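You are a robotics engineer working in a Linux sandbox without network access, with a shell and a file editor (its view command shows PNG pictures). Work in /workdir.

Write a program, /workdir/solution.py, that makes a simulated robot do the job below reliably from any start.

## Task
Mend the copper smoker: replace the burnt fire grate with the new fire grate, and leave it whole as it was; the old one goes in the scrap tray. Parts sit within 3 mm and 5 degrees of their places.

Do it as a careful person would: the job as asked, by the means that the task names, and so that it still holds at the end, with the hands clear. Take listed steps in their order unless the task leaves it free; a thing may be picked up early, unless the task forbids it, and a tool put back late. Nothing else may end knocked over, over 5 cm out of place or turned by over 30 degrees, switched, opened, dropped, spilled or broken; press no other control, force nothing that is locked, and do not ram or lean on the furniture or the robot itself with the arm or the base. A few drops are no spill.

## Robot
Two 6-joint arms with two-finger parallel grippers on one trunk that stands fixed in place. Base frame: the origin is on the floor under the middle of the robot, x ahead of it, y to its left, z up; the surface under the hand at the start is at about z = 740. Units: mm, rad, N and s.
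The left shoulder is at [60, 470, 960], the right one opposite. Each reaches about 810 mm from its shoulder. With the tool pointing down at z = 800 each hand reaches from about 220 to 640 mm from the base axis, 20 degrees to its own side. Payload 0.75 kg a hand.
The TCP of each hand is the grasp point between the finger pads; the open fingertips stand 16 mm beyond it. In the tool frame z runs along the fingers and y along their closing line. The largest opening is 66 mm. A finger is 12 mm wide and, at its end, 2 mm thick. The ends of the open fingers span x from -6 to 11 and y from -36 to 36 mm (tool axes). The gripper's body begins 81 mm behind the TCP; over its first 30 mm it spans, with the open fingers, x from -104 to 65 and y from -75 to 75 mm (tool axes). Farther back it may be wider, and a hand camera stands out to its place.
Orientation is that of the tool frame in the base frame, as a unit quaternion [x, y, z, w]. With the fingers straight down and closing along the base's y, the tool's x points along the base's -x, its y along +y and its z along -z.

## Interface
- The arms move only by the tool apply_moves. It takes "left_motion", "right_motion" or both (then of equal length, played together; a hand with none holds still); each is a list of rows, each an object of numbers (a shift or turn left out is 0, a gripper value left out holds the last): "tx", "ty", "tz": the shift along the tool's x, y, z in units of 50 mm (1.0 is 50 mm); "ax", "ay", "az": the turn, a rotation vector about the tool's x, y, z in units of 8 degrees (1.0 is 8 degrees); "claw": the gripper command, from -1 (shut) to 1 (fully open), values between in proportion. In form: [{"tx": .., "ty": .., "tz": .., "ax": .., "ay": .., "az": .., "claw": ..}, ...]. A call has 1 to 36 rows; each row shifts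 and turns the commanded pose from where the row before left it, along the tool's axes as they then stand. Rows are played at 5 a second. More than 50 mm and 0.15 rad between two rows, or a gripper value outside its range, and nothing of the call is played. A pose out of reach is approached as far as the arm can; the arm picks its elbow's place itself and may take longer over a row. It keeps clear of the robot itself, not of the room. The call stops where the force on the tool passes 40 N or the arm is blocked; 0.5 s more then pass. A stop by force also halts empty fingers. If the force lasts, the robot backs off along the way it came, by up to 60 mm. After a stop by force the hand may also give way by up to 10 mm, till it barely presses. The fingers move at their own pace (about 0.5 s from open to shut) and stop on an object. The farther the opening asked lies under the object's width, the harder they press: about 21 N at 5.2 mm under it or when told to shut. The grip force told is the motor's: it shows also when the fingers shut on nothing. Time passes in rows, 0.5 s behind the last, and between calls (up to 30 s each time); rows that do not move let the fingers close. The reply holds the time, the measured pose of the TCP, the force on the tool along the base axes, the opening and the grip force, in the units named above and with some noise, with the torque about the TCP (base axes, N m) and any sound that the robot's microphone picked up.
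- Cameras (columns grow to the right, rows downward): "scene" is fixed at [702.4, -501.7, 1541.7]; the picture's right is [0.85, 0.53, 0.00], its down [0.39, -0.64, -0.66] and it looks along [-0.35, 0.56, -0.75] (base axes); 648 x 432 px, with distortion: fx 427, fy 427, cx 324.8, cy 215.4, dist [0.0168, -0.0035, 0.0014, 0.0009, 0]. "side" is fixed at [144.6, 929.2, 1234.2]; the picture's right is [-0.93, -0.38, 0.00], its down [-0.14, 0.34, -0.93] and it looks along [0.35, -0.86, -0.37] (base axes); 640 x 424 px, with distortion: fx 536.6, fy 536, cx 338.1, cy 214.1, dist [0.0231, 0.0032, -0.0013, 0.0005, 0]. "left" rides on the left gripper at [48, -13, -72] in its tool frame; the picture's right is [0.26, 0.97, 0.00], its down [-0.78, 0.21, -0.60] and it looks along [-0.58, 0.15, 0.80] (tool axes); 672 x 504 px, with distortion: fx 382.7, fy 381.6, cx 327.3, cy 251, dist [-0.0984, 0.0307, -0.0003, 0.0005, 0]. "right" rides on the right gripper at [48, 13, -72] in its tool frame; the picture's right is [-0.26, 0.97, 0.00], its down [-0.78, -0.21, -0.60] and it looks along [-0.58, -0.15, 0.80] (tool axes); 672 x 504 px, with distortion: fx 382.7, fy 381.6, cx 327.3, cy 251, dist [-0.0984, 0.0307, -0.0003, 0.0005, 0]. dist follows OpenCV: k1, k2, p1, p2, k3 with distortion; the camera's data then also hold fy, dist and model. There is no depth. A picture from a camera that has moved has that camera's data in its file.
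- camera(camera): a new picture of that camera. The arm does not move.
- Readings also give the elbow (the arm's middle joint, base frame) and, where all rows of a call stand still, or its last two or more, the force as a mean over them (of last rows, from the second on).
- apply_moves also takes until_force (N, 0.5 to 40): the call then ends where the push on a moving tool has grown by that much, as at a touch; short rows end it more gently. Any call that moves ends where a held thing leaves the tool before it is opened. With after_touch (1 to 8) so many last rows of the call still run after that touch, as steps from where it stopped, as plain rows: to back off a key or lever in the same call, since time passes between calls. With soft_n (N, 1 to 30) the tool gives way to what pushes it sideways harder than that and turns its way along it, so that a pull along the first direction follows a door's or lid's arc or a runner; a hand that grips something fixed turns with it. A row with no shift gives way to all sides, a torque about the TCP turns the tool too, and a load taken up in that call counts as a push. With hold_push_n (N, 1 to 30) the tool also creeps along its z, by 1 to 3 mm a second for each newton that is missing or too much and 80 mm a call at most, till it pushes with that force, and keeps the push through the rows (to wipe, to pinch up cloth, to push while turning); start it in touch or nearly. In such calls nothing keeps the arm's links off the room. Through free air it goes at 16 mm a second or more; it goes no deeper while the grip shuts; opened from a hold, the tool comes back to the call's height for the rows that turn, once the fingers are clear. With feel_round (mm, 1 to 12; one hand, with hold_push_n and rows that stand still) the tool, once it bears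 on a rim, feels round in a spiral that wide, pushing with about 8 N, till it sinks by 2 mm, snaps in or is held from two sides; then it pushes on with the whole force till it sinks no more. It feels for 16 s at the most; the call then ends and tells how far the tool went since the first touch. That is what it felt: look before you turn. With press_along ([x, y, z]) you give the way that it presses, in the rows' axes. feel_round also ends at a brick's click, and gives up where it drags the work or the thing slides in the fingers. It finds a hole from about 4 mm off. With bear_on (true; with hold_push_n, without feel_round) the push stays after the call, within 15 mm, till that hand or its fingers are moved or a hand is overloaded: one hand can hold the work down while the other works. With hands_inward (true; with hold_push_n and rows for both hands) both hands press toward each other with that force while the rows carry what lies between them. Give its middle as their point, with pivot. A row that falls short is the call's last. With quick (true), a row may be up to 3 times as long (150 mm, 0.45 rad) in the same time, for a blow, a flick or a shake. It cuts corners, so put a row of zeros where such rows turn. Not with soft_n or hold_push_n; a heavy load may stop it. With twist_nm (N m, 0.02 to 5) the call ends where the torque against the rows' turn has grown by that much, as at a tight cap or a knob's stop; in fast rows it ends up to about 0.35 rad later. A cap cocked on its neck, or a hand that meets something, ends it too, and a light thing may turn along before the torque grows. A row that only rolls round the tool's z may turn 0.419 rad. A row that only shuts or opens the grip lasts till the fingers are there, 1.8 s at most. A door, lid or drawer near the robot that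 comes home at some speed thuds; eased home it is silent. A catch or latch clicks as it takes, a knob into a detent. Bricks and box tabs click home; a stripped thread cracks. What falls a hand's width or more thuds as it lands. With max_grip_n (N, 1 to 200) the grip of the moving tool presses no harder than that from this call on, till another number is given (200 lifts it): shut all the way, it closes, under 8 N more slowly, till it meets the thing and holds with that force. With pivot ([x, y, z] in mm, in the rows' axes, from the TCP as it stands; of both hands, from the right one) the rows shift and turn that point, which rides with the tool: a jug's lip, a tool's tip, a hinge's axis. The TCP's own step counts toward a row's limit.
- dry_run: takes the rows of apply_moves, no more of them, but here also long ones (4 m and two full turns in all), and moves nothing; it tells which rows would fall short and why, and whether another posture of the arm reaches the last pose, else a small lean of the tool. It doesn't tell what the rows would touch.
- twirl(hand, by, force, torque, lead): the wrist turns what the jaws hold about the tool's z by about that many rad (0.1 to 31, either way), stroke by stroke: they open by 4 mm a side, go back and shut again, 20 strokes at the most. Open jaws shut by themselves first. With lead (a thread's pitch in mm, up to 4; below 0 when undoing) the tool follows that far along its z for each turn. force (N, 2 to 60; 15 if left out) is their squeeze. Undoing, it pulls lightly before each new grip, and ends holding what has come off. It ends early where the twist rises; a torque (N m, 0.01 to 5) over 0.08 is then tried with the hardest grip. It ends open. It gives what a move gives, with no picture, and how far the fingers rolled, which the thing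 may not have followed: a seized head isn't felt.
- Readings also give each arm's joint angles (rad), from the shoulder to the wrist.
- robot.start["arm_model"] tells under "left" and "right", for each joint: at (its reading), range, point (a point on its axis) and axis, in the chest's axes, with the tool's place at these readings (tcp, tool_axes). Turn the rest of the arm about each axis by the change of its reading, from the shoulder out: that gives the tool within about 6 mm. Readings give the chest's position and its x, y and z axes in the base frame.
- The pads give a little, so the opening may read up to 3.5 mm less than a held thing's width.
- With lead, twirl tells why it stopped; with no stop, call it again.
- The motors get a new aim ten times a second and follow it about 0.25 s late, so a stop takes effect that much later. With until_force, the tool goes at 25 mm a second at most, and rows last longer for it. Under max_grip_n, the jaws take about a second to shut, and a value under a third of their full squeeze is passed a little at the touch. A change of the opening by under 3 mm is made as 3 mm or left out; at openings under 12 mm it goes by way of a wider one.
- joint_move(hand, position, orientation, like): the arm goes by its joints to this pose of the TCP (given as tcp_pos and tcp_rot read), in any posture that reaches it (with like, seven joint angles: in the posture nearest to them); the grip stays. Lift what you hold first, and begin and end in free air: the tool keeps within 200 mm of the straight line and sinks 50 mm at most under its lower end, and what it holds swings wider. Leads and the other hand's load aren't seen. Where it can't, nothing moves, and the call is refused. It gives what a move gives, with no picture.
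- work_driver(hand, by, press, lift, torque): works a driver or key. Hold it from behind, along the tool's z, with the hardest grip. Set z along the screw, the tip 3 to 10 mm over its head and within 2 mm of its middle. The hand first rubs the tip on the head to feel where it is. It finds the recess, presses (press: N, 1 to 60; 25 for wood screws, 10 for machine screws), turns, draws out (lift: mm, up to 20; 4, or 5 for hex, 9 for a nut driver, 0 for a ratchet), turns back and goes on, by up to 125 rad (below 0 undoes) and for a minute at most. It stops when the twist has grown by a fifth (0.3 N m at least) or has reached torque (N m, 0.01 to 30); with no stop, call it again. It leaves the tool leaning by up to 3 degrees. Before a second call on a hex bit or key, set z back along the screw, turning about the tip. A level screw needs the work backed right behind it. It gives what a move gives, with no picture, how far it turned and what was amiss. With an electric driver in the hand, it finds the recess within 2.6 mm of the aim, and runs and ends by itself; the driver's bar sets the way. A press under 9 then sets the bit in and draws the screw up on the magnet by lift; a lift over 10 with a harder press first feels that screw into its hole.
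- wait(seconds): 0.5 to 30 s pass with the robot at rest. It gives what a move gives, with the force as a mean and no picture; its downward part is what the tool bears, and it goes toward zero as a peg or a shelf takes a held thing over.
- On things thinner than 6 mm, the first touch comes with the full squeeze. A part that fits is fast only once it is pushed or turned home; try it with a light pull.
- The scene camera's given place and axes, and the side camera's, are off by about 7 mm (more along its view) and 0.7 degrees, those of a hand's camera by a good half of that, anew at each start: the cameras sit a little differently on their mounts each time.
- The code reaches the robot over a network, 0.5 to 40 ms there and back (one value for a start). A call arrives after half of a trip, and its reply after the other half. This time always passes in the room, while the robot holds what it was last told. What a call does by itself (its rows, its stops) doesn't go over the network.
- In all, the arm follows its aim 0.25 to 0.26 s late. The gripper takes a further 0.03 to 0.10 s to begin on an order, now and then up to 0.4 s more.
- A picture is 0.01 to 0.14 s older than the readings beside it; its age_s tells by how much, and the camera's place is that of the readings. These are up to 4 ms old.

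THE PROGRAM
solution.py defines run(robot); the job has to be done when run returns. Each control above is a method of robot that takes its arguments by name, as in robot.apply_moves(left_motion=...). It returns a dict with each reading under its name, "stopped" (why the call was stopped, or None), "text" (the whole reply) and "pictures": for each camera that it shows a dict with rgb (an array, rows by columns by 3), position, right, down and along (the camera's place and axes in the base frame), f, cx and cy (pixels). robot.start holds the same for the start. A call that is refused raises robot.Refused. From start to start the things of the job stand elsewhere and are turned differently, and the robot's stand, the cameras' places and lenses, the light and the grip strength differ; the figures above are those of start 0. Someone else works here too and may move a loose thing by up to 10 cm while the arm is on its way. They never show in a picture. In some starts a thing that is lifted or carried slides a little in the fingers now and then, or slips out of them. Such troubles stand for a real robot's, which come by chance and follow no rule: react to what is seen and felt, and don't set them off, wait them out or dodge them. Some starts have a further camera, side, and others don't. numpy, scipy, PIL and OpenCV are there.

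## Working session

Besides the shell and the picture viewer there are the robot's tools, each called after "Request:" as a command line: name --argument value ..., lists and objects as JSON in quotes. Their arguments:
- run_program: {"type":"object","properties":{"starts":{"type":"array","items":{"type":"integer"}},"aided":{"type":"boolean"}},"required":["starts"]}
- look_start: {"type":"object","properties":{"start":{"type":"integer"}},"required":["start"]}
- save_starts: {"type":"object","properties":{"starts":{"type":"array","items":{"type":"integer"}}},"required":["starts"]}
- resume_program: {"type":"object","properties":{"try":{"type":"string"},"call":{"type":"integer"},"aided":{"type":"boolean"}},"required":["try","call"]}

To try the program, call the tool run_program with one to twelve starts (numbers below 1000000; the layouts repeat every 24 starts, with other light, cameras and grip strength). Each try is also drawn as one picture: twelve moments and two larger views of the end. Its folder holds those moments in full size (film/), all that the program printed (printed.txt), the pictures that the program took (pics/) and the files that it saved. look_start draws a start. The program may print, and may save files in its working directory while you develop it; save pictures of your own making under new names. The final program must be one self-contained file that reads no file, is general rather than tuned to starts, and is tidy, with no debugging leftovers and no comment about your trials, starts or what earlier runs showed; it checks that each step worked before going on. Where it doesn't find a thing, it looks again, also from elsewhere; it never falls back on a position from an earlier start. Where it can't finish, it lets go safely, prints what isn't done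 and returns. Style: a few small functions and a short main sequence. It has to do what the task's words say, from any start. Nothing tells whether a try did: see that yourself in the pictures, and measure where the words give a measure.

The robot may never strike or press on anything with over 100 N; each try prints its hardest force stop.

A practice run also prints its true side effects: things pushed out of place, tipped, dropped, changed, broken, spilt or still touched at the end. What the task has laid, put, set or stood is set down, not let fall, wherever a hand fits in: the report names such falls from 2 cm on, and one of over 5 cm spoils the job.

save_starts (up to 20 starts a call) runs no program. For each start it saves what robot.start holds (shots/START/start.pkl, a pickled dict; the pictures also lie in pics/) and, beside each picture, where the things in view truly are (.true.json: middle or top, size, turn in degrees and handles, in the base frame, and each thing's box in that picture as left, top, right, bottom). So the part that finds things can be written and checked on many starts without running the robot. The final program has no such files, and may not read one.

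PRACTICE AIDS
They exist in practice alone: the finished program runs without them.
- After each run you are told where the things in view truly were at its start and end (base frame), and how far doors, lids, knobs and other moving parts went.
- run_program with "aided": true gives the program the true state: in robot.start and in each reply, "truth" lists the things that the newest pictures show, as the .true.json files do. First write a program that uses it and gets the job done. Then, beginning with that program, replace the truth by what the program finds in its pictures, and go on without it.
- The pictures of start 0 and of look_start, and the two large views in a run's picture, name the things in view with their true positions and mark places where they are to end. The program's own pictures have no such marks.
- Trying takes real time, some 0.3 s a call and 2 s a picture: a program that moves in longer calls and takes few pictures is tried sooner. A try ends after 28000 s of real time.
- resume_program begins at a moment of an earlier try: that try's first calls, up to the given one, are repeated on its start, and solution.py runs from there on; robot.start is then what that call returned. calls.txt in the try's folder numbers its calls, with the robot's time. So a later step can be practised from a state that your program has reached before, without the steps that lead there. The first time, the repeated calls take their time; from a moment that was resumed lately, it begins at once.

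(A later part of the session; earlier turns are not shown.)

```bash
cd /workdir && cat dev/e_part.py; cat dev/xl.py; cat dev/sol_run.py; cat /tmp/cp.py
```

```text
from collections import namedtuple
from itertools import product
from d_arm import *


# ---------------------------------------------------------------- round parts

PAD = np.array([4.0, 0.0, 8.0])
FAINT, LIKELY, SURE, CERTAIN = 0.25, 0.3, 0.42, 0.55
Grip = namedtuple("Grip", "height aside opening width squeeze axes leeway", defaults=[np.eye(4), 3])


class Thing:
    """Something round about its own z, which starts at its foot.

    `outline` runs round its wall as (radius, height); `rings` are the circles that show as edges.
    With `copper`, the picture is redder outside a ring, or inside if its radius is negative.
    `seat` is its foot's height over the smoker's; on the way there it meets something at each of its `gates`.
    Fallen over, it comes to rest with one of its `tilts`, in degrees. `grip` takes it by its head,
    and its `tails` take it elsewhere, each given in axes of its own. A `tube` is alike at both ends.
    `site` says how it was last seen to stand, and `perch` at what height if it is caught on something in the smoker."""

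    def __init__(self, name, outline, rings, seat=0, gates=(), grip=None, tilts=(), tails=(), tube=False, copper=False):
        self.name, self.outline, self.rings = name, np.array(outline, float), np.array(rings, float)
        self.seat, self.gates, self.grip, self.tilts, self.tube, self.copper = seat, gates, grip, tilts, tube, copper
        self.radius, self.height = self.outline.max(0)
        self.tails = [grip._replace(axes=upended(self.height))] if tube else tails
        girths = [(self.outline[self.outline[:, 1] > z - 25, 0].max(), z) for z in np.linspace(0, self.height, 4)]
        self.hull = np.array([(r * np.cos(angle), r * np.sin(angle), z) for r, z in girths for angle in np.arange(12) * np.pi / 6])
        self.pose, self.site, self.perch, self.tries = None, None, 0, 0

    @property
    def place(self):
        return self.pose[:3, 3]

    @property
    def middle(self):
        return carry(self.pose, UP * self.height / 2)

    def hides(self, points, eye):
        """Which of these points its wall hides from the eye; all in its own axes."""
        (r0, z0), (r1, z1) = self.outline[:-1].T, self.outline[1:].T
        z1 = np.where(z1 == z0, z0 - 0.05, z1)
        slope, ray = (r1 - r0) / (z1 - z0), eye - points
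        wall, rise = r0 + slope * (points[:, 2:] - z0), slope * ray[:, 2:]
        a = (ray[:, :2] ** 2).sum(1, keepdims=True) - rise ** 2
        b = (ray[:, :2] * points[:, :2]).sum(1, keepdims=True) - rise * wall
        spare = b * b - a * ((points[:, :2] ** 2).sum(1, keepdims=True) - wall ** 2)
        t = (np.array([-1, 1])[:, None, None] * np.sqrt(np.abs(spare)) - b) / (a + 1e-12)
        along = (points[:, 2:] + t * ray[:, 2:] - z0) / (z1 - z0)
        far = t * np.linalg.norm(ray, axis=1, keepdims=True) > 1.0
        return ((spare > 0) & far & (t < 1) & (along >= 0) & (along <= 1)).any((0, 2))

    def distance(self, points):
        """How far these points, in its own axes, lie outside it."""
        here, a, b = np.c_[level(points, [0, 0]), points[:, 2]][:, None], self.outline[:-1], self.outline[1:]
        along = np.clip(((here - a) * (b - a)).sum(2) / ((b - a) ** 2).sum(1), 0, 1)
        walls = (here[..., 1] > a[:, 1]) & (here[..., 1] < b[:, 1]) & (here[..., 0] < a[:, 0] + (b - a)[:, 0] * along)
        return np.linalg.norm(a + (b - a) * along[..., None] - here, axis=2).min(1) * np.where(walls.any(1), -1, 1)

    def edges(self, pose, eye, others=(), pitch=3.0):
        """Points and tangents, in its own axes, of the rings and side lines that the eye sees when it has this pose."""
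        own = carry(np.linalg.inv(pose), eye)
        points, tangents, clear = [], [], []
        for r, z in self.rings:
            if abs(own[2] - z) < 0.3 * np.hypot(*own[:2]) and r < self.rings[self.rings[:, 1] == z, 0].max():
                continue
            angle = np.linspace(0, 2 * np.pi, int((abs(r) * 3 + 50) / pitch), endpoint=False)
            out = np.c_[np.cos(angle), np.sin(angle), 0 * angle]
            points.append(out * r + UP * z), tangents.append(np.cross(UP, out)), clear.append(0 * out)
        for (r0, z0), (r1, z1) in zip(self.outline, self.outline[1:]):
            cosine = (r0 + (own[2] - z0) * (r1 - r0) / max(z1 - z0, 1e-6)) / np.hypot(*own[:2])
            if z1 - z0 > 8 and abs(cosine) < 1 and not self.copper:
                for angle in np.arctan2(own[1], own[0]) + np.arccos(cosine) * np.array([-1, 1]):
                    out = np.array([np.cos(angle), np.sin(angle), 0])
                    line = np.linspace(out * r0 + UP * z0, out * r1 + UP * z1, int((z1 - z0) / pitch / 1.5) + 3)[1:-1]
                    points.append(line), tangents.append(0 * line + unit(out * (r1 - r0) + UP * (z1 - z0))), clear.append(0 * line + out * 0.3)
        points, tangents = np.vstack(points), np.vstack(tangents)
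        hidden = self.hides(points + np.vstack(clear), own)
        for other in others:
            riding = level(other.place, self.place) < 30
            into = np.linalg.inv(shifted(other.pose, (pose[:3, 3] - self.place) * [1, 1, 0] * riding))
            hidden |= other.hides(carry(into @ pose, points), carry(into, eye))
        return points[~hidden], tangents[~hidden]

    def fit(self, views, start, spread, others=(), pivot=0):
        """The pose near `start` that matches the pictures best, and the share of its edges that they show."""
        def pose_of(state):
            return start @ tipped(state[:3], np.r_[state[3:], 0], pivot)

        state, share = fit_edges(views, lambda v, s: (*self.edges(pose_of(s), v.eye, others), pose_of), np.zeros(5), spread, (4, 3, 2), self.copper)
        return pose_of(state), share

    def best_fit(self, views, starts, *how):
        """The best fit from any of these poses, tried also a little nearer to the eye and farther from it."""
        found = best(self.fit(views, start, *how) for start in starts)
        ray = unit(carry(found[0], UP * self.height) - views[-1].eye)
        return best([found] + [self.fit(views, shifted(found[0], ray * d), *how) for d in (-2, 2) if not self.copper])

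    def likeness(self, views, pose, shifts, step, others=()):
        """How well the pictures show it at each of these shifts from the pose, which lie `step` apart."""
        shown, seen, whole = np.zeros(len(shifts)), np.zeros(len(shifts)), 0
        tiles = np.unique(np.round(shifts / 70), axis=0, return_inverse=True)[1].ravel()
        probes = carry(pose, self.rings[:, 1:] * UP) + grid([-40, 0, 40], [-40, 0, 40], [0])[:, None]
        for view, tile in product(views, range(tiles.max() + 1)):
            k = tiles == tile
            middle = shifts[k].mean(0)
            if sample(view.free, view.pixels(probes + middle)).any():
                points, tangents = self.edges(shifted(pose, middle), view.eye, others, 3 + step)
                if len(points):
                    points = carry(pose, points)
                    scale = view.focal[0] / np.linalg.norm(points + middle - view.eye, axis=1).mean()
                    blur = 1.5 ** np.clip(np.round(np.log(0.45 * step * scale) / np.log(1.5)), 0, 4)
                    evidence, free = view.evidence(points + shifts[k, None], tangents @ pose[:3, :3].T, blur, self.copper)
                    shown[k] += evidence.sum(1)
                    seen[k] += free.sum(1)
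                    whole = max(whole, len(points))
        return shown / (seen + min(0.25 * seen.max(), 1.25 * whole) + 1)

    def search_near(self, views, pose, reach, others=()):
        """Looks for it within a few millimetres of this pose. Returns the best pose and its share."""
        near = grid(np.arange(-reach, reach + 0.1), np.arange(-reach, reach + 0.1), [0] if self.copper else [-2.5, 0, 2.5])
        starts = [np.zeros(3), *peaks(near, self.likeness(views, pose, near, 1, others), 1.5, 3)]
        spread = [2, 2, 0.2 if self.copper else 1, 0.003, 0.003]
        return self.best_fit(views, [shifted(pose, start) for start in starts], spread, others)

    def search(self, views, pose, reach, others=()):
        """The same, within a wide `reach` (x, y) of this pose, wherever nothing else stands."""
        shifts = grid(np.arange(-reach[0], reach[0] + 1, 4), np.arange(-reach[1], reach[1] + 1, 4), [0])
        for other in others:
            if level(other.place, self.place) > 30:
                shifts = shifts[level(shifts + pose[:3, 3], other.place) > 45]
        starts = peaks(shifts, self.likeness(views, pose, shifts, 4, others), 12, 5)
        return best(self.search_near(views, shifted(pose, start), 6, others) for start in starts)

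    def likeliest(self, views, poses, shifts, step, others=()):
        """These poses, each moved by the best of these shifts, in the order in which the pictures show them best."""
        scores = np.array([self.likeness(views, pose, shifts, step, others) for pose in poses])
        return [shifted(poses[k], shifts[scores[k].argmax()]) for k in np.argsort(-scores.max(1))]

    def search_in_hand(self, view, pose, others=()):
        """Its pose between the fingers, where it may have slid or swung from this one, and the share of its edges shown."""
        shifts = grid(np.arange(-9, 9.1, 1.5), [0], np.arange(-21, 6.1, 1.5)) @ pose[:3, :3].T
        swung = [pose @ tipped(0, [0, swing, 0], self.grip.height) for swing in np.arange(-0.16, 0.161, 0.02)]
        how = [1.5, 1, 1.5, 0.015, 0.015], others, self.grip.height
        stayed, slid = self.fit([view], pose, *how), self.best_fit([view], self.likeliest([view], swung, shifts, 1.5, others)[:4], *how)
        return slid if slid[1] > max(stayed[1] + 0.08, SURE + 0.03) else stayed

    def lying(self, place, tilt, heading):
        """Its pose when it lies on the table with its middle over this place and its head that way."""
        axes = turn(UP * heading) @ turn([0, tilt, 0])
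        depth = (self.outline @ [np.sin(tilt), -np.cos(tilt)]).max()
        return frame([*(place[:2] - axes[:2, 2] * self.height / 2), TABLE + depth], axes)

    def search_lying(self, views, pose, others=()):
        """Looks for it close to this lying pose, from which it may have rolled a little."""
        views = showing(views, carry(pose, UP * self.height / 2))[:7]
        for step in (3.5, 1.2):
            around = np.arange(-3, 4) * step
            turned = [pose @ tipped(0, pose[2, :3] * angle, self.height / 2) for angle in around / 50]
            pose = self.likeliest(views, turned, grid(around, around, [0]), step, others)[0]
        return best(self.fit(views, shifted(pose, pose[:3, 1] * aside), [1, 2, 2, 0.03, 0.015], others, self.height / 2) for aside in range(-6, 7, 2))

    def search_fallen(self, views, places, others=()):
        """Looks for it lying in any way with its middle over one of these places."""
        shifts = np.insert(places, 2, 0, axis=1)
        for other in others:
            shifts = shifts[level(shifts, other.middle) > 45]
        poses = [self.lying(np.zeros(2), *np.radians(angles)) for angles in product(self.tilts, range(0, 360, 15))]
        scores = np.array([self.likeness(views, pose, shifts, 5.5) for pose in poses])
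        starts = peaks(np.c_[shifts[:, :2], np.arange(len(shifts))], scores.max(0), 35, 16)
        return best(self.search_lying(views, shifted(poses[scores[:, k].argmax()], shifts[k]), others) for k in np.int32(starts)[:, 2])


def showing(views, point):
    """The views that show this point or its surroundings, the nearest first; all of them if none does."""
    around = point + grid([-35, 35], [-35, 35], [0])
    chosen = [view for view in views if sample(view.free, view.pixels(around)).mean() > 0.4]
    return sorted(chosen or views, key=lambda view: np.linalg.norm(view.eye - point))


def peaks(shifts, scores, apart, count):
    """The best few shifts that lie well apart."""
    shifts, found = shifts[np.argsort(-scores)], []
    while len(shifts) and len(found) < count:
        found.append(shifts[0])
        shifts = shifts[level(shifts, shifts[0]) > apart]
    return found


def best(fits):
    return max(fits, key=lambda fit: fit[1])


def tipped(shift, tilt, pivot):
    """A shift, and a tilt about the point of z at this height."""
    return frame(shift + UP * pivot - turn(tilt) @ UP * pivot, turn(tilt))


def upended(height):
    return tipped(0, [np.pi, 0, 0], height / 2)


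def make_things():
    """The smoker's body, the burnt grate, the new one, and what stands on a grate from the inside out."""
    by_stem = Grip(80, 0, 32, 5, 200, upended(140))
    by_disc = Grip(31, 0, 50, 2, 200, frame(UP * 18.5, [[0, 0, -1], [-1, 0, 0], [0, 1, 0]]), leeway=20)
    grate = ([(39.1, 17.5), (39.1, 19.5), (2.9, 19.5), (2.9, 120), (6.8, 124), (6.8, 135.6), (3.9, 140), (0, 140)],
             [(39.1, 19.5), (6.8, 124), (6.8, 135.6), (3.9, 140)],
             4, (120, 102.5), Grip(130, 0, 32, 12.5, 200), [105.5, 90], [by_stem, by_disc])
    return [
        Thing("smoker's body", [(51, 0), (51, 4), (42.2, 4), (42.2, 93), (51, 93), (51, 95.7), (42.2, 95.7), (42.2, 103), (45.9, 103),
                                (45.9, 107.5), (42.2, 107.5), (42.2, 120), (40.3, 120), (40.3, 4), (0, 4)],
              [(40.3, 120), (-45.9, 107.5)], copper=True),
        Thing("burnt grate", *grate),
        Thing("new grate", *grate),
        Thing("liner", [(37.8, 0), (37.8, 108), (36.85, 112), (35.25, 112), (35.25, 0)],
              [(37.8, 0), (36.85, 112), (35.25, 112), (35.25, 0)], 24, (144, 120), Grip(106, 36.5, 20, 2, 15), [90], tube=True),
        Thing("fuel cartridge", [(27.8, 0), (28.2, 12), (28.2, 118), (28, 130), (9.65, 130), (9.65, 0)],
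              [(27.8, 0)] + [(r, 130) for r in (28, 25.5, 23.85, 13.6, 11.9, 9.65)], 24, (144,), Grip(123, 0, 66, 53, 10), [90], tube=True),
        Thing("spark screen", [(31.9, 0), (31.9, 12), (6.9, 12), (6.9, 25.6), (5, 28), (0, 28)],
              [(31.9, 0), (31.9, 12), (6.9, 12), (6.9, 25.6), (5, 28)], 144, (154,), Grip(23, 0, 32, 12.5, 200)),
        Thing("funnel top", [(45.3, 0), (45.3, 50), (12.5, 89.6), (12.5, 114), (10.3, 114), (10.3, 89.6)],
              [(45.3, 0), (45.3, 50), (12.5, 89.6), (12.5, 114), (10.3, 114)],
              108, (172, 120), Grip(102, 0, 46, 23.8, 200), [117, 90], [Grip(107, 44.5, 20, 1.5, 15, upended(114))])]
"""experiments with lying parts"""
from i_main import *
from dv import *
def upgrade(b,survey=None):
    if survey: b.first=[(v.eye,*from_above(v,TABLE+15)) for v in load(f'/workdir/runs/{survey}/survey2.pkl')[0]]
    if np.ndim(b.bellows)==0: b.bellows=frame(b.body.place,turn(UP*b.bellows))
    th=make_things()
    for x,y in zip(th,b.things): x.pose,x.site,x.tries=y.pose,y.site,y.tries
    b.things=th; b.body,b.old,b.new,*b.layers=th
    if not hasattr(b,'ear'):
        b.ear=Ear(); b.ear.latched=b.latched
        for a in b.arms: a.ear=b.ear
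    b.misses=getattr(b,'misses',0); b.searches=getattr(b,'searches',0)
    return b
def go_on(robot,path,first=True,steps=None,survey=None):
    import traceback,h_job
    robot,(b,_)=resume(robot,path); upgrade(b,survey)
    for a in b.arms: a.robot=robot; a.note(robot.start)
    try:
        if first:
            for t in b.things:
                if t.site is None: t.site='lost'
            recover(b,False)
        if steps:
            for _ in range(steps):
                step=b.next_step(); dv.step(b); stand_up(b,step[0]) if step[1]=='upright' else carry_on(b,*step)
        else: mend(b); clear_hands(b); report(b)
    except Exception: print(traceback.format_exc()[-700:])
def scan(b):
    V=[]
    for arm,other in (b.arms,b.arms[::-1]):
        rest(b,other); rest(b,arm)
        for place in SURVEY:
            arm.go(arm.around(*place),step=30,rest=2); V.append(arm.look())
    rest(b,arm)
    return V
def topple(b,thing,place,yaw,arm):
    for a in b.arms:
        if a is not arm: rest(b,a)
    b.busy=arm; place=np.r_[place,TABLE]
    take(b,arm,thing,b.lean(arm,thing,[thing.place,place],EASES[1]))
    d=np.array([np.cos(yaw),np.sin(yaw),0]); edge=place+d*thing.radius+UP*3
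    for ang in (1.0,0.9,0.8):
      for h in arm.bearing(place)+np.radians([0,30,-30,60,-60,90,-90,130,-130]):
        p=hand_for(arm.hold,place,h,TABLE+3)
        arc=[frame(edge,turn(np.cross(UP,d)*a))@frame(-edge)@p for a in np.linspace(0,ang,5)]
        if all(arm.reaches(x) for x in arc) and carry(arc[-1],hand_hull(arm))[:,2].min()>TABLE+10: break
      else: continue
      break
    else: print('no way'); return set_down(b,arm,place)
    travel(b,arm,shifted(p,UP*45),step=18); arm.go(p,step=8); arm.go(*arc[1:],step=12); print('hold before',arm.width)
    arm.load=None; arm.grip(66 if not thing.grip.aside else 40)
    arm.go(shifted(arm.pose,-arm.pose[:3,2]*35),shifted(arm.pose,-arm.pose[:3,2]*35+UP*90),step=15,free=False); arm.anchor()
    thing.site='lost'; thing.pose=frame(place+d*100)
    rest(b,arm)
import sys; sys.path.insert(0,'/workdir/dev')
import i_main, d_arm
from dv import *
import traceback
def run(robot):
    robot=Proxy(robot); survey=i_main.survey
    def logged(*a):
        r=survey(*a); dump((*r,robot.truth),'survey2.pkl'); return r
    i_main.survey=logged
    try: i_main.run(robot)
    except Exception: print(traceback.format_exc()[-500:])
    dump(d_arm.LOG,'LOG.pkl')
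import sys,glob,json
d=sys.argv[1]; a,b=map(int,sys.argv[2:4])
for f in sorted(glob.glob(f'/workdir/runs/{d}/pics/*.json')):
    n=int(f.split('/')[-1].split('_')[0])
    if a<=n<=b and 'true' not in f:
        j=json.load(open(f)); print(f.split('/')[-1][:-5],[round(x) for x in j['position']],end=' | ')
```

```bash
cd /workdir && grep -n -v "apply_moves\|camera" runs/088_start134/calls.txt | head -20; echo; ls runs/088_start134/pics | grep png | tr '\n' ' ' | cut -c1-3500; echo; grep -n -v "apply_moves\|camera" runs/088_start138/calls.txt | head -20; ls runs/088_start134/film; cat dev/dv.py
```

```text
1:1 1.3 s joint_move
2:2 2.0 s joint_move
142:142 309.7 s joint_move
210:210 464.9 s joint_move
292:292 630.8 s joint_move
297:297 638.8 s joint_move
334:334 739.0 s joint_move
429:429 966.5 s joint_move

000_left.png 000_right.png 000_scene.png 000_side.png 006_left.png 009_left.png 011_left.png 014_left.png 016_left.png 019_left.png 022_left.png 024_left.png 027_left.png 029_left.png 032_left.png 034_left.png 038_right.png 041_right.png 043_right.png 046_right.png 048_right.png 051_right.png 054_right.png 056_right.png 059_right.png 061_right.png 064_right.png 066_right.png 070_left.png 072_left.png 081_left.png 083_left.png 093_left.png 095_left.png 097_left.png 108_left.png 112_left.png 121_left.png 123_left.png 126_left.png 137_left.png 139_left.png 148_left.png 150_left.png 152_left.png 164_left.png 173_left.png 175_left.png 177_left.png 179_left.png 182_left.png 184_left.png 186_left.png 188_left.png 190_left.png 193_left.png 195_left.png 197_left.png 199_left.png 201_left.png 203_left.png 205_left.png 209_right.png 211_right.png 213_right.png 215_right.png 217_right.png 220_right.png 222_right.png 224_right.png 226_right.png 228_right.png 230_right.png 233_right.png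 235_right.png 237_right.png 239_right.png 241_right.png 247_left.png 249_left.png 251_left.png 253_left.png 256_left.png 258_left.png 260_left.png 262_left.png 264_left.png 266_left.png 268_left.png 271_left.png 273_left.png 275_left.png 277_left.png 279_left.png 282_right.png 284_right.png 286_right.png 289_right.png 291_right.png 293_right.png 295_right.png 297_right.png 299_right.png 301_right.png 303_right.png 306_right.png 308_right.png 310_right.png 312_right.png 314_right.png 319_right.png 321_right.png 334_right.png 342_left.png 344_left.png 361_left.png 363_left.png 379_left.png 381_left.png 383_left.png 385_left.png 388_left.png 390_left.png 392_left.png 394_left.png 396_left.png 398_left.png 400_left.png 402_left.png 404_left.png 406_left.png 408_left.png 410_left.png 414_right.png 416_right.png 418_right.png 420_right.png 422_right.png 424_right.png 426_right.png 428_right.png 430_right.png 432_right.png 435_right.png 437_right.png 439_right.png 441_right.png 443_right.png 445_right.png 451_left.png 453_left.png 461_left.png 470_left.png 472_left.png 474_left.png 478_left.png 480_left.png 488_left.png 490_left.png 499_left.png 502_right.png 504_right.png 512_right.png 515_right.png 517_right.png 526_right.png 528_right.png 530_right.png 539_right.png 541_right.png 549_right.png 552_left.png 555_left.png 557_left.png 565_left.png 567_left.png 569_left.png 572_left.png 578_left.png 583_left.png 592_left.png 604_left.png 606_left.png 608_left.png 615_left.png 618_left.png 620_left.png 622_left.png 624_left.png 632_left.png 639_left.png 644_left.png 652_left.png 659_left.png 661_left.png 663_left.png 671_left.png 673_left.png 675_left.png 677_left.png 687_left.png 692_left.png 700_left.png 702_left.png 704_left.png 712_left.png 715_left.png 717_left.png 719_left.png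 725_left.png 734_left.png 736_left.png 738_left.png 744_left.png 746_left.png 748_left.png 750_left.png 759_left.png 773_left.png 

1:1 0.8 s joint_move
2:2 1.5 s joint_move
202:202 434.1 s joint_move
270:270 592.2 s joint_move
338:338 751.1 s joint_move
406:406 909.7 s joint_move
474:474 1068.3 s joint_move
00_0s.png
01_42s.png
02_85s.png
03_147s.png
04_216s.png
05_313s.png
06_464s.png
07_648s.png
08_899s.png
09_1051s.png
10_1231s.png
11_1433s.png
"""dev harness: counting/logging robot proxy, checkpoints"""
import pickle, os, time, sys
import numpy as np
np.set_printoptions(suppress=True,linewidth=200,precision=2)
class Proxy:
    def __init__(s,robot,n=0):
        s.r=robot; s.n=n; s.start=robot.start; s.Refused=robot.Refused; s.truth={}; s.upd(robot.start); s.last=None
    def upd(s,r):
        for t in r.get('truth') or []:
            if 'centre' in t: s.truth[t['name']]=t
    def __getattr__(s,name):
        f=getattr(s.r,name)
        def g(**k):
            r=f(**k)
            if name!='dry_run': s.n+=1
            s.upd(r); s.last=r
            extra={a:b for a,b in r.items() if not a.startswith(('left','right','chest','text','clock','pictures','truth','stopped','taken','stops so far'))}
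            if r.get('stopped') or set(extra)-{'heard'} or extra.get('heard') not in (None,'pop','snap') or 'short' in r['text']: print('  !!',s.n,r.get('stopped'),extra,[l for l in r['text'].split('\n') if 'short' in l])
            return r
        return g
class P(pickle.Pickler):
    def persistent_id(s,o): return 'robot' if isinstance(o,Proxy) else None
import b_see,cv2,glob
def _get(v):
    d={**v.__dict__,'free':np.packbits(v.free>.5),'codes':None}
    if 'file' in d: d['rgb']=None
    return d
def _set(v,d):
    v.__dict__.update(d); v.__dict__.pop('slopes',None)
    if v.rgb is None: v.rgb=np.ascontiguousarray(cv2.imread(v.file)[...,::-1])
    v.free=np.float32(v.free if v.free.ndim==2 else np.unpackbits(v.free)[:v.rgb[...,0].size].reshape(v.rgb.shape[:2]))
def _copy(v):
    c=object.__new__(b_see.View); c.__dict__.update(v.__dict__); return c
b_see.View.__getstate__,b_see.View.__setstate__,b_see.View.__copy__=_get,_set,_copy
def dump(o,path,mode='wb'):
    with open(path,mode) as f: P(f).dump(o)
def loads(path,robot=None):
    with open(path,'rb') as f:
        while f.peek(1):
            u=pickle.Unpickler(f); u.persistent_load=lambda i:robot; yield u.load()
def load(path,robot=None): return next(loads(path,robot))
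def checkpoint(robot,state):
    dump((robot.n,robot.truth,state),f'ck{robot.n}.pkl'); print('CHECKPOINT',os.getcwd(),robot.n)
def resume(robot,path):
    robot=Proxy(robot); robot.n,robot.truth,state=load(path,robot); return robot,state
def st(arm,tag='',goal=None):
    from a_kin import gap,turn_of
    p=arm.pose
    print(arm.robot.n,tag,arm.side,p[:3,3].round(1),'' if goal is None else gap(p,goal)*[1,1,1,57.3,57.3,57.3],'F',arm.force,'w',arm.width,arm.reply[arm.side+'_grasp_force'],'t',arm.reply['clock'])
NAMES={'bur':'burnt fire grate','new':'new fire grate','lin':'fire liner','fue':'fuel cartridge','spa':'spark screen','fun':'smoker funnel top','smo':'copper smoker'}
LINES=[]
def true_foot(robot,key):
    t=[v for k,v in robot.truth.items() if NAMES[key].split()[-1] in k and (key not in('bur','new') or key in k) and (key!='smo' or 'copper' in k)]
    if not t: return None
    t=t[0]; c=np.array(t['centre'],float); c[2]=t['foot_top_z'][0]
    if key=='smo': a=np.radians(t['yaw']); c[:2]-=33.5*np.array([np.cos(a),np.sin(a)])
    return c,t['tilt']
FITS=[]
def say(tag,thing,pose=None,share=None,ref=None,arm=None,views=None,others=()):
    import copy
    if views:
        for v in views:
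            if not hasattr(v,'file') and os.path.isdir('pics'):
                name=os.path.abspath(max(glob.glob('pics/*.png'),key=lambda s:int(s[5:].split('_')[0])))
                im=cv2.imread(name)
                if im is not None and np.array_equal(im[...,::-1],v.rgb): v.file=name
        dump((tag,thing,pose,share,list(views),list(others),len(LINES)+1),'FITS.pkl','ab')
    k=thing.name[:3]; s=f'{tag} {k}'
    f=lambda v:' '.join(f'{x:.1f}' for x in v)
    if pose is not None:
        ref=thing.pose if ref is None else ref
        s+=f' @{f(pose[:3,3])} d({f(pose[:3,3]-ref[:3,3])}) t({f(np.degrees(pose[:2,2]))}) {share:.2f}'
    if arm is not None:
        s+=f' F({f(arm.force)}) n{arm.robot.n} {arm.reply.get("heard") or ""}'
        if tag[:5] in('TRUTH','FOUND') and hasattr(arm.robot,'truth'): s+=' true '+' body '.join(str(None) if t is None else f'{f(t[0])} t{t[1]}' for t in (true_foot(arm.robot,k),true_foot(arm.robot,'smo')))+f' me {f(thing.place)}'
    LINES.append(s)
    with open('log.txt','a') as o: o.write(s+'\n')
def step(b):
    r=b.arms[0].robot
    if hasattr(r,'truth'): dump((r.n,r.truth,(b,0)),f'ck{r.n}.pkl'); say(f'CK {r.n}',b.body)
```

```bash
cd /workdir && sed -n '284,300p' runs/088_start134/calls.txt; python3 - <<'EOF'
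import cv2,numpy as np
d='/workdir/runs/088_start134/pics/'
names=['237_right','241_right','306_right','319_right','321_right','334_right','342_left','344_left','361_left']
ims=[cv2.putText(cv2.resize(cv2.imread(d+n+'.png'),(504,378)),n,(5,20),0,0.7,(0,255,255),2) for n in names]
cv2.imwrite('/tmp/m134.png',np.vstack([np.hstack(ims[i:i+3]) for i in (0,3,6)]))
EOF
python3 /tmp/cp.py 088_start134 300 365
```

```text
284 621.1 s apply_moves
285 622.1 s apply_moves
286 623.0 s apply_moves
287 623.9 s apply_moves
288 624.9 s apply_moves
289 626.4 s apply_moves
290 628.5 s apply_moves
291 630.1 s apply_moves
292 630.8 s joint_move
293 634.0 s apply_moves
294 636.4 s apply_moves
295 636.4 s camera
296 638.0 s apply_moves
297 638.8 s joint_move
298 648.0 s apply_moves
299 650.5 s apply_moves
300 658.5 s apply_moves
301_right [265, -315, 1111] | 303_right [402, -366, 1152] | 306_right [252, -259, 1200] | 308_right [220, -154, 1130] | 310_right [238, -97, 1112] | 312_right [276, -175, 1118] | 314_right [220, -246, 1153] | 319_right [258, 70, 894] | 321_right [259, 71, 814] | 334_right [259, 67, 889] | 342_left [252, 48, 903] | 344_left [262, 46, 814] | 361_left [462, 416, 988] | 363_left [467, 414, 898] | 
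```

View /tmp/m134.png

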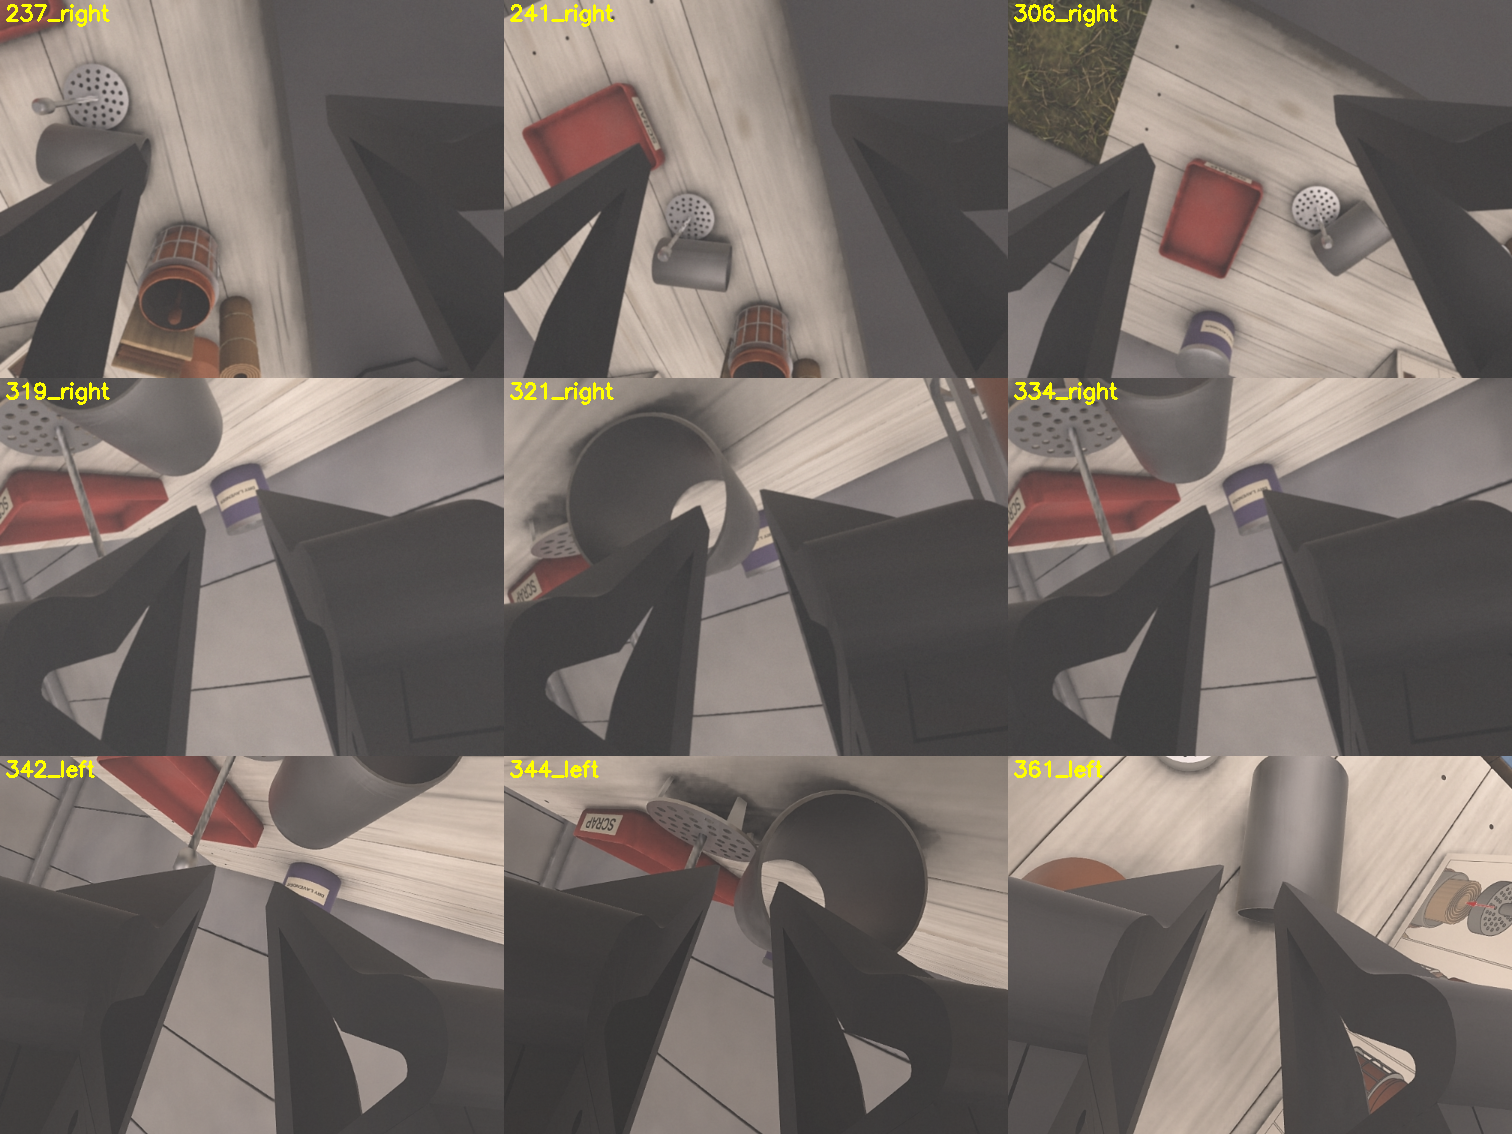

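```bash
cd /workdir && python3 - <<'EOF'
import cv2,numpy as np
d='/workdir/runs/088_start134/pics/'
names=['029_left','197_left','268_left','402_left','027_left','195_left','266_left','400_left','451_left','470_left','472_left','474_left']
ims=[cv2.putText(cv2.resize(cv2.imread(d+n+'.png'),(400,300)),n,(5,20),0,0.7,(0,255,255),2) for n in names]
cv2.imwrite('/tmp/m134.png',np.vstack([np.hstack(ims[i:i+4]) for i in (0,4,8)]))
EOF
python3 /tmp/cp.py 088_start134 20 35; echo;  python3 /tmp/cp.py 088_start134 190 205; echo; python3 /tmp/cp.py 088_start134 260 275; echo;  python3 /tmp/cp.py 088_start134 379 490
```

```text
022_left [210, 126, 1120] | 024_left [366, 183, 1133] | 027_left [382, 211, 1126] | 029_left [262, 314, 1124] | 032_left [398, 366, 1165] | 034_left [254, 257, 1214] | 
190_left [381, 218, 1130] | 193_left [262, 316, 1126] | 195_left [397, 370, 1162] | 197_left [254, 261, 1216] | 199_left [222, 155, 1144] | 201_left [244, 101, 1130] | 203_left [275, 180, 1128] | 205_left [219, 247, 1166] | 
260_left [213, 130, 1110] | 262_left [368, 185, 1121] | 264_left [382, 217, 1117] | 266_left [262, 316, 1114] | 268_left [398, 368, 1148] | 271_left [252, 262, 1203] | 273_left [220, 156, 1134] | 275_left [243, 100, 1114] | 
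379_left [332, 495, 1171] | 381_left [385, 460, 1144] | 383_left [340, 332, 1166] | 385_left [377, 320, 1141] | 388_left [241, 212, 1172] | 390_left [260, 135, 1137] | 392_left [213, 130, 1128] | 394_left [368, 185, 1140] | 396_left [381, 217, 1138] | 398_left [262, 317, 1133] | 400_left [399, 368, 1171] | 402_left [253, 260, 1223] | 404_left [223, 157, 1154] | 406_left [242, 101, 1137] | 408_left [277, 178, 1134] | 410_left [218, 249, 1176] | 414_right [333, -494, 1166] | 416_right [384, -459, 1140] | 418_right [341, -330, 1160] | 420_right [380, -316, 1139] | 422_right [238, -211, 1171] | 424_right [261, -135, 1128] | 426_right [212, -128, 1123] | 428_right [368, -180, 1138] | 430_right [381, -213, 1129] | 432_right [261, -317, 1128] | 435_right [400, -367, 1172] | 437_right [254, -257, 1219] | 439_right [220, -154, 1152] | 441_right [240, -96, 1131] | 443_right [275, -174, 1139] | 445_right [218, -247, 1174] | 451_left [534, 351, 898] | 453_left [534, 348, 811] | 461_left [491, 607, 986] | 470_left [404, 606, 1003] | 472_left [352, 156, 1037] | 474_left [229, 265, 1109] | 478_left [304, 187, 1033] | 480_left [315, 174, 993] | 488_left [316, 175, 1087] | 490_left [234, 26, 999] | 
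```

View /tmp/m134.png

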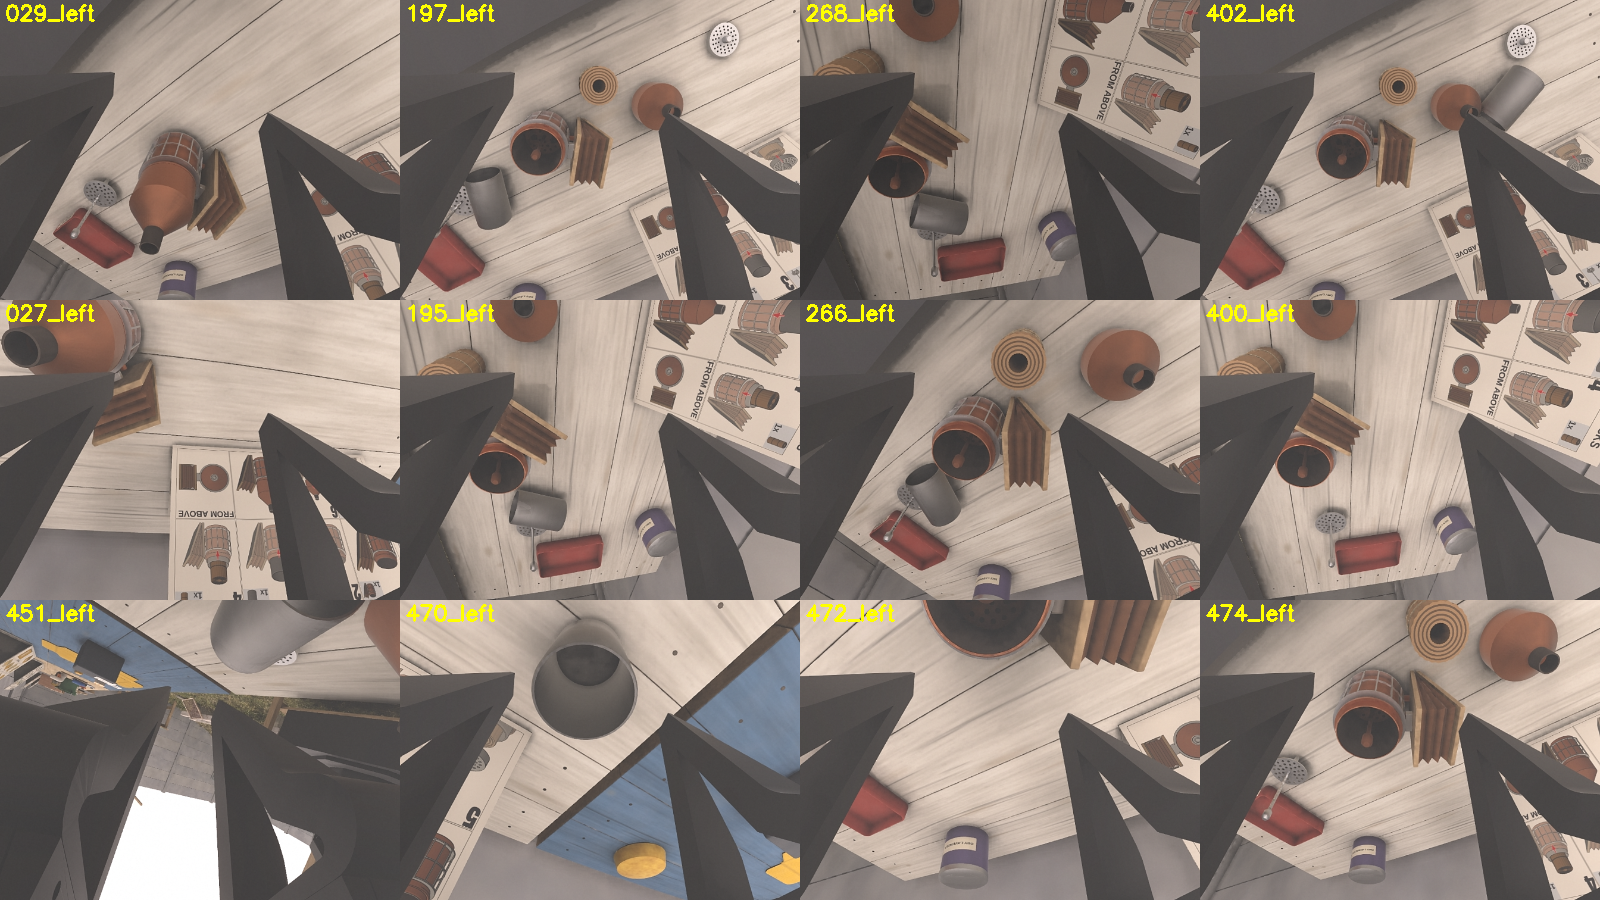

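```bash
cd /workdir && python3 - <<'EOF'
import cv2,numpy as np
d='/workdir/runs/088_start134/pics/'
names='070 072 081 083 093 095 097 108 112 121 123 126 137 139 148 150 152 164'.split()
ims=[cv2.putText(cv2.resize(cv2.imread(d+n+'_left.png'),(320,240)),n,(5,20),0,0.7,(0,255,255),2) for n in names]
ims+= [ims[0]*0]*2
cv2.imwrite('/tmp/m134.png',np.vstack([np.hstack(ims[i:i+5]) for i in (0,5,10,15)]))
EOF
python3 /tmp/cp.py 088_start134 68 170; sed -n '55,142p' runs/088_start134/calls.txt | awk '{printf "%s:%s:%s ", $1,$2,substr($4,1,1)}'
```

```text
070_left [358, 154, 1105] | 072_left [383, 152, 1067] | 081_left [385, 151, 1108] | 083_left [340, 375, 970] | 093_left [316, 380, 1006] | 095_left [357, 157, 1059] | 097_left [370, 138, 1025] | 108_left [370, 137, 1007] | 112_left [284, 524, 891] | 121_left [263, 518, 918] | 123_left [350, 154, 1044] | 126_left [371, 139, 1004] | 137_left [369, 138, 1101] | 139_left [247, 299, 990] | 148_left [230, 312, 1019] | 150_left [353, 157, 1026] | 152_left [345, 112, 987] | 164_left [346, 110, 1064] | 55:143.0:c 56:145.2:a 57:145.2:c 58:146.9:a 59:149.2:a 60:150.2:a 61:151.9:a 62:153.4:a 63:156.5:a 64:156.5:c 65:164.6:a 66:164.6:c 67:166.8:a 68:168.7:a 69:170.5:a 70:171.4:a 71:172.9:a 72:175.0:a 73:176.6:a 74:176.6:c 75:181.3:a 76:181.3:c 77:183.2:a 78:183.2:c 79:184.8:a 80:187.3:a 81:188.3:a 82:189.2:a 83:190.2:a 84:191.1:a 85:192.6:a 86:194.7:a 87:196.0:a 88:196.0:c 89:204.2:a 90:206.9:a 91:206.9:c 92:209.0:a 93:210.9:a 94:212.7:a 95:213.6:a 96:215.5:a 97:217.6:a 98:219.2:a 99:219.2:c 100:226.6:a 101:226.6:c 102:228.5:a 103:228.5:c 104:230.1:a 105:232.4:a 106:233.3:a 107:234.2:a 108:235.1:a 109:236.0:a 110:238.0:a 111:240.1:a 112:245.7:a 113:245.7:c 114:252.6:a 115:252.6:c 116:254.9:a 117:256.9:a 118:258.4:a 119:259.3:a 120:261.8:a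 121:264.0:a 122:265.5:a 123:265.5:c 124:269.4:a 125:269.5:c 126:271.7:a 127:271.7:c 128:275.7:a 129:278.2:a 130:279.1:a 131:280.0:a 132:280.9:a 133:281.8:a 134:287.9:a 135:290.1:a 136:295.6:a 137:295.6:c 138:303.8:a 139:305.4:a 140:307.5:a 141:309.0:a 142:309.7:j 
```

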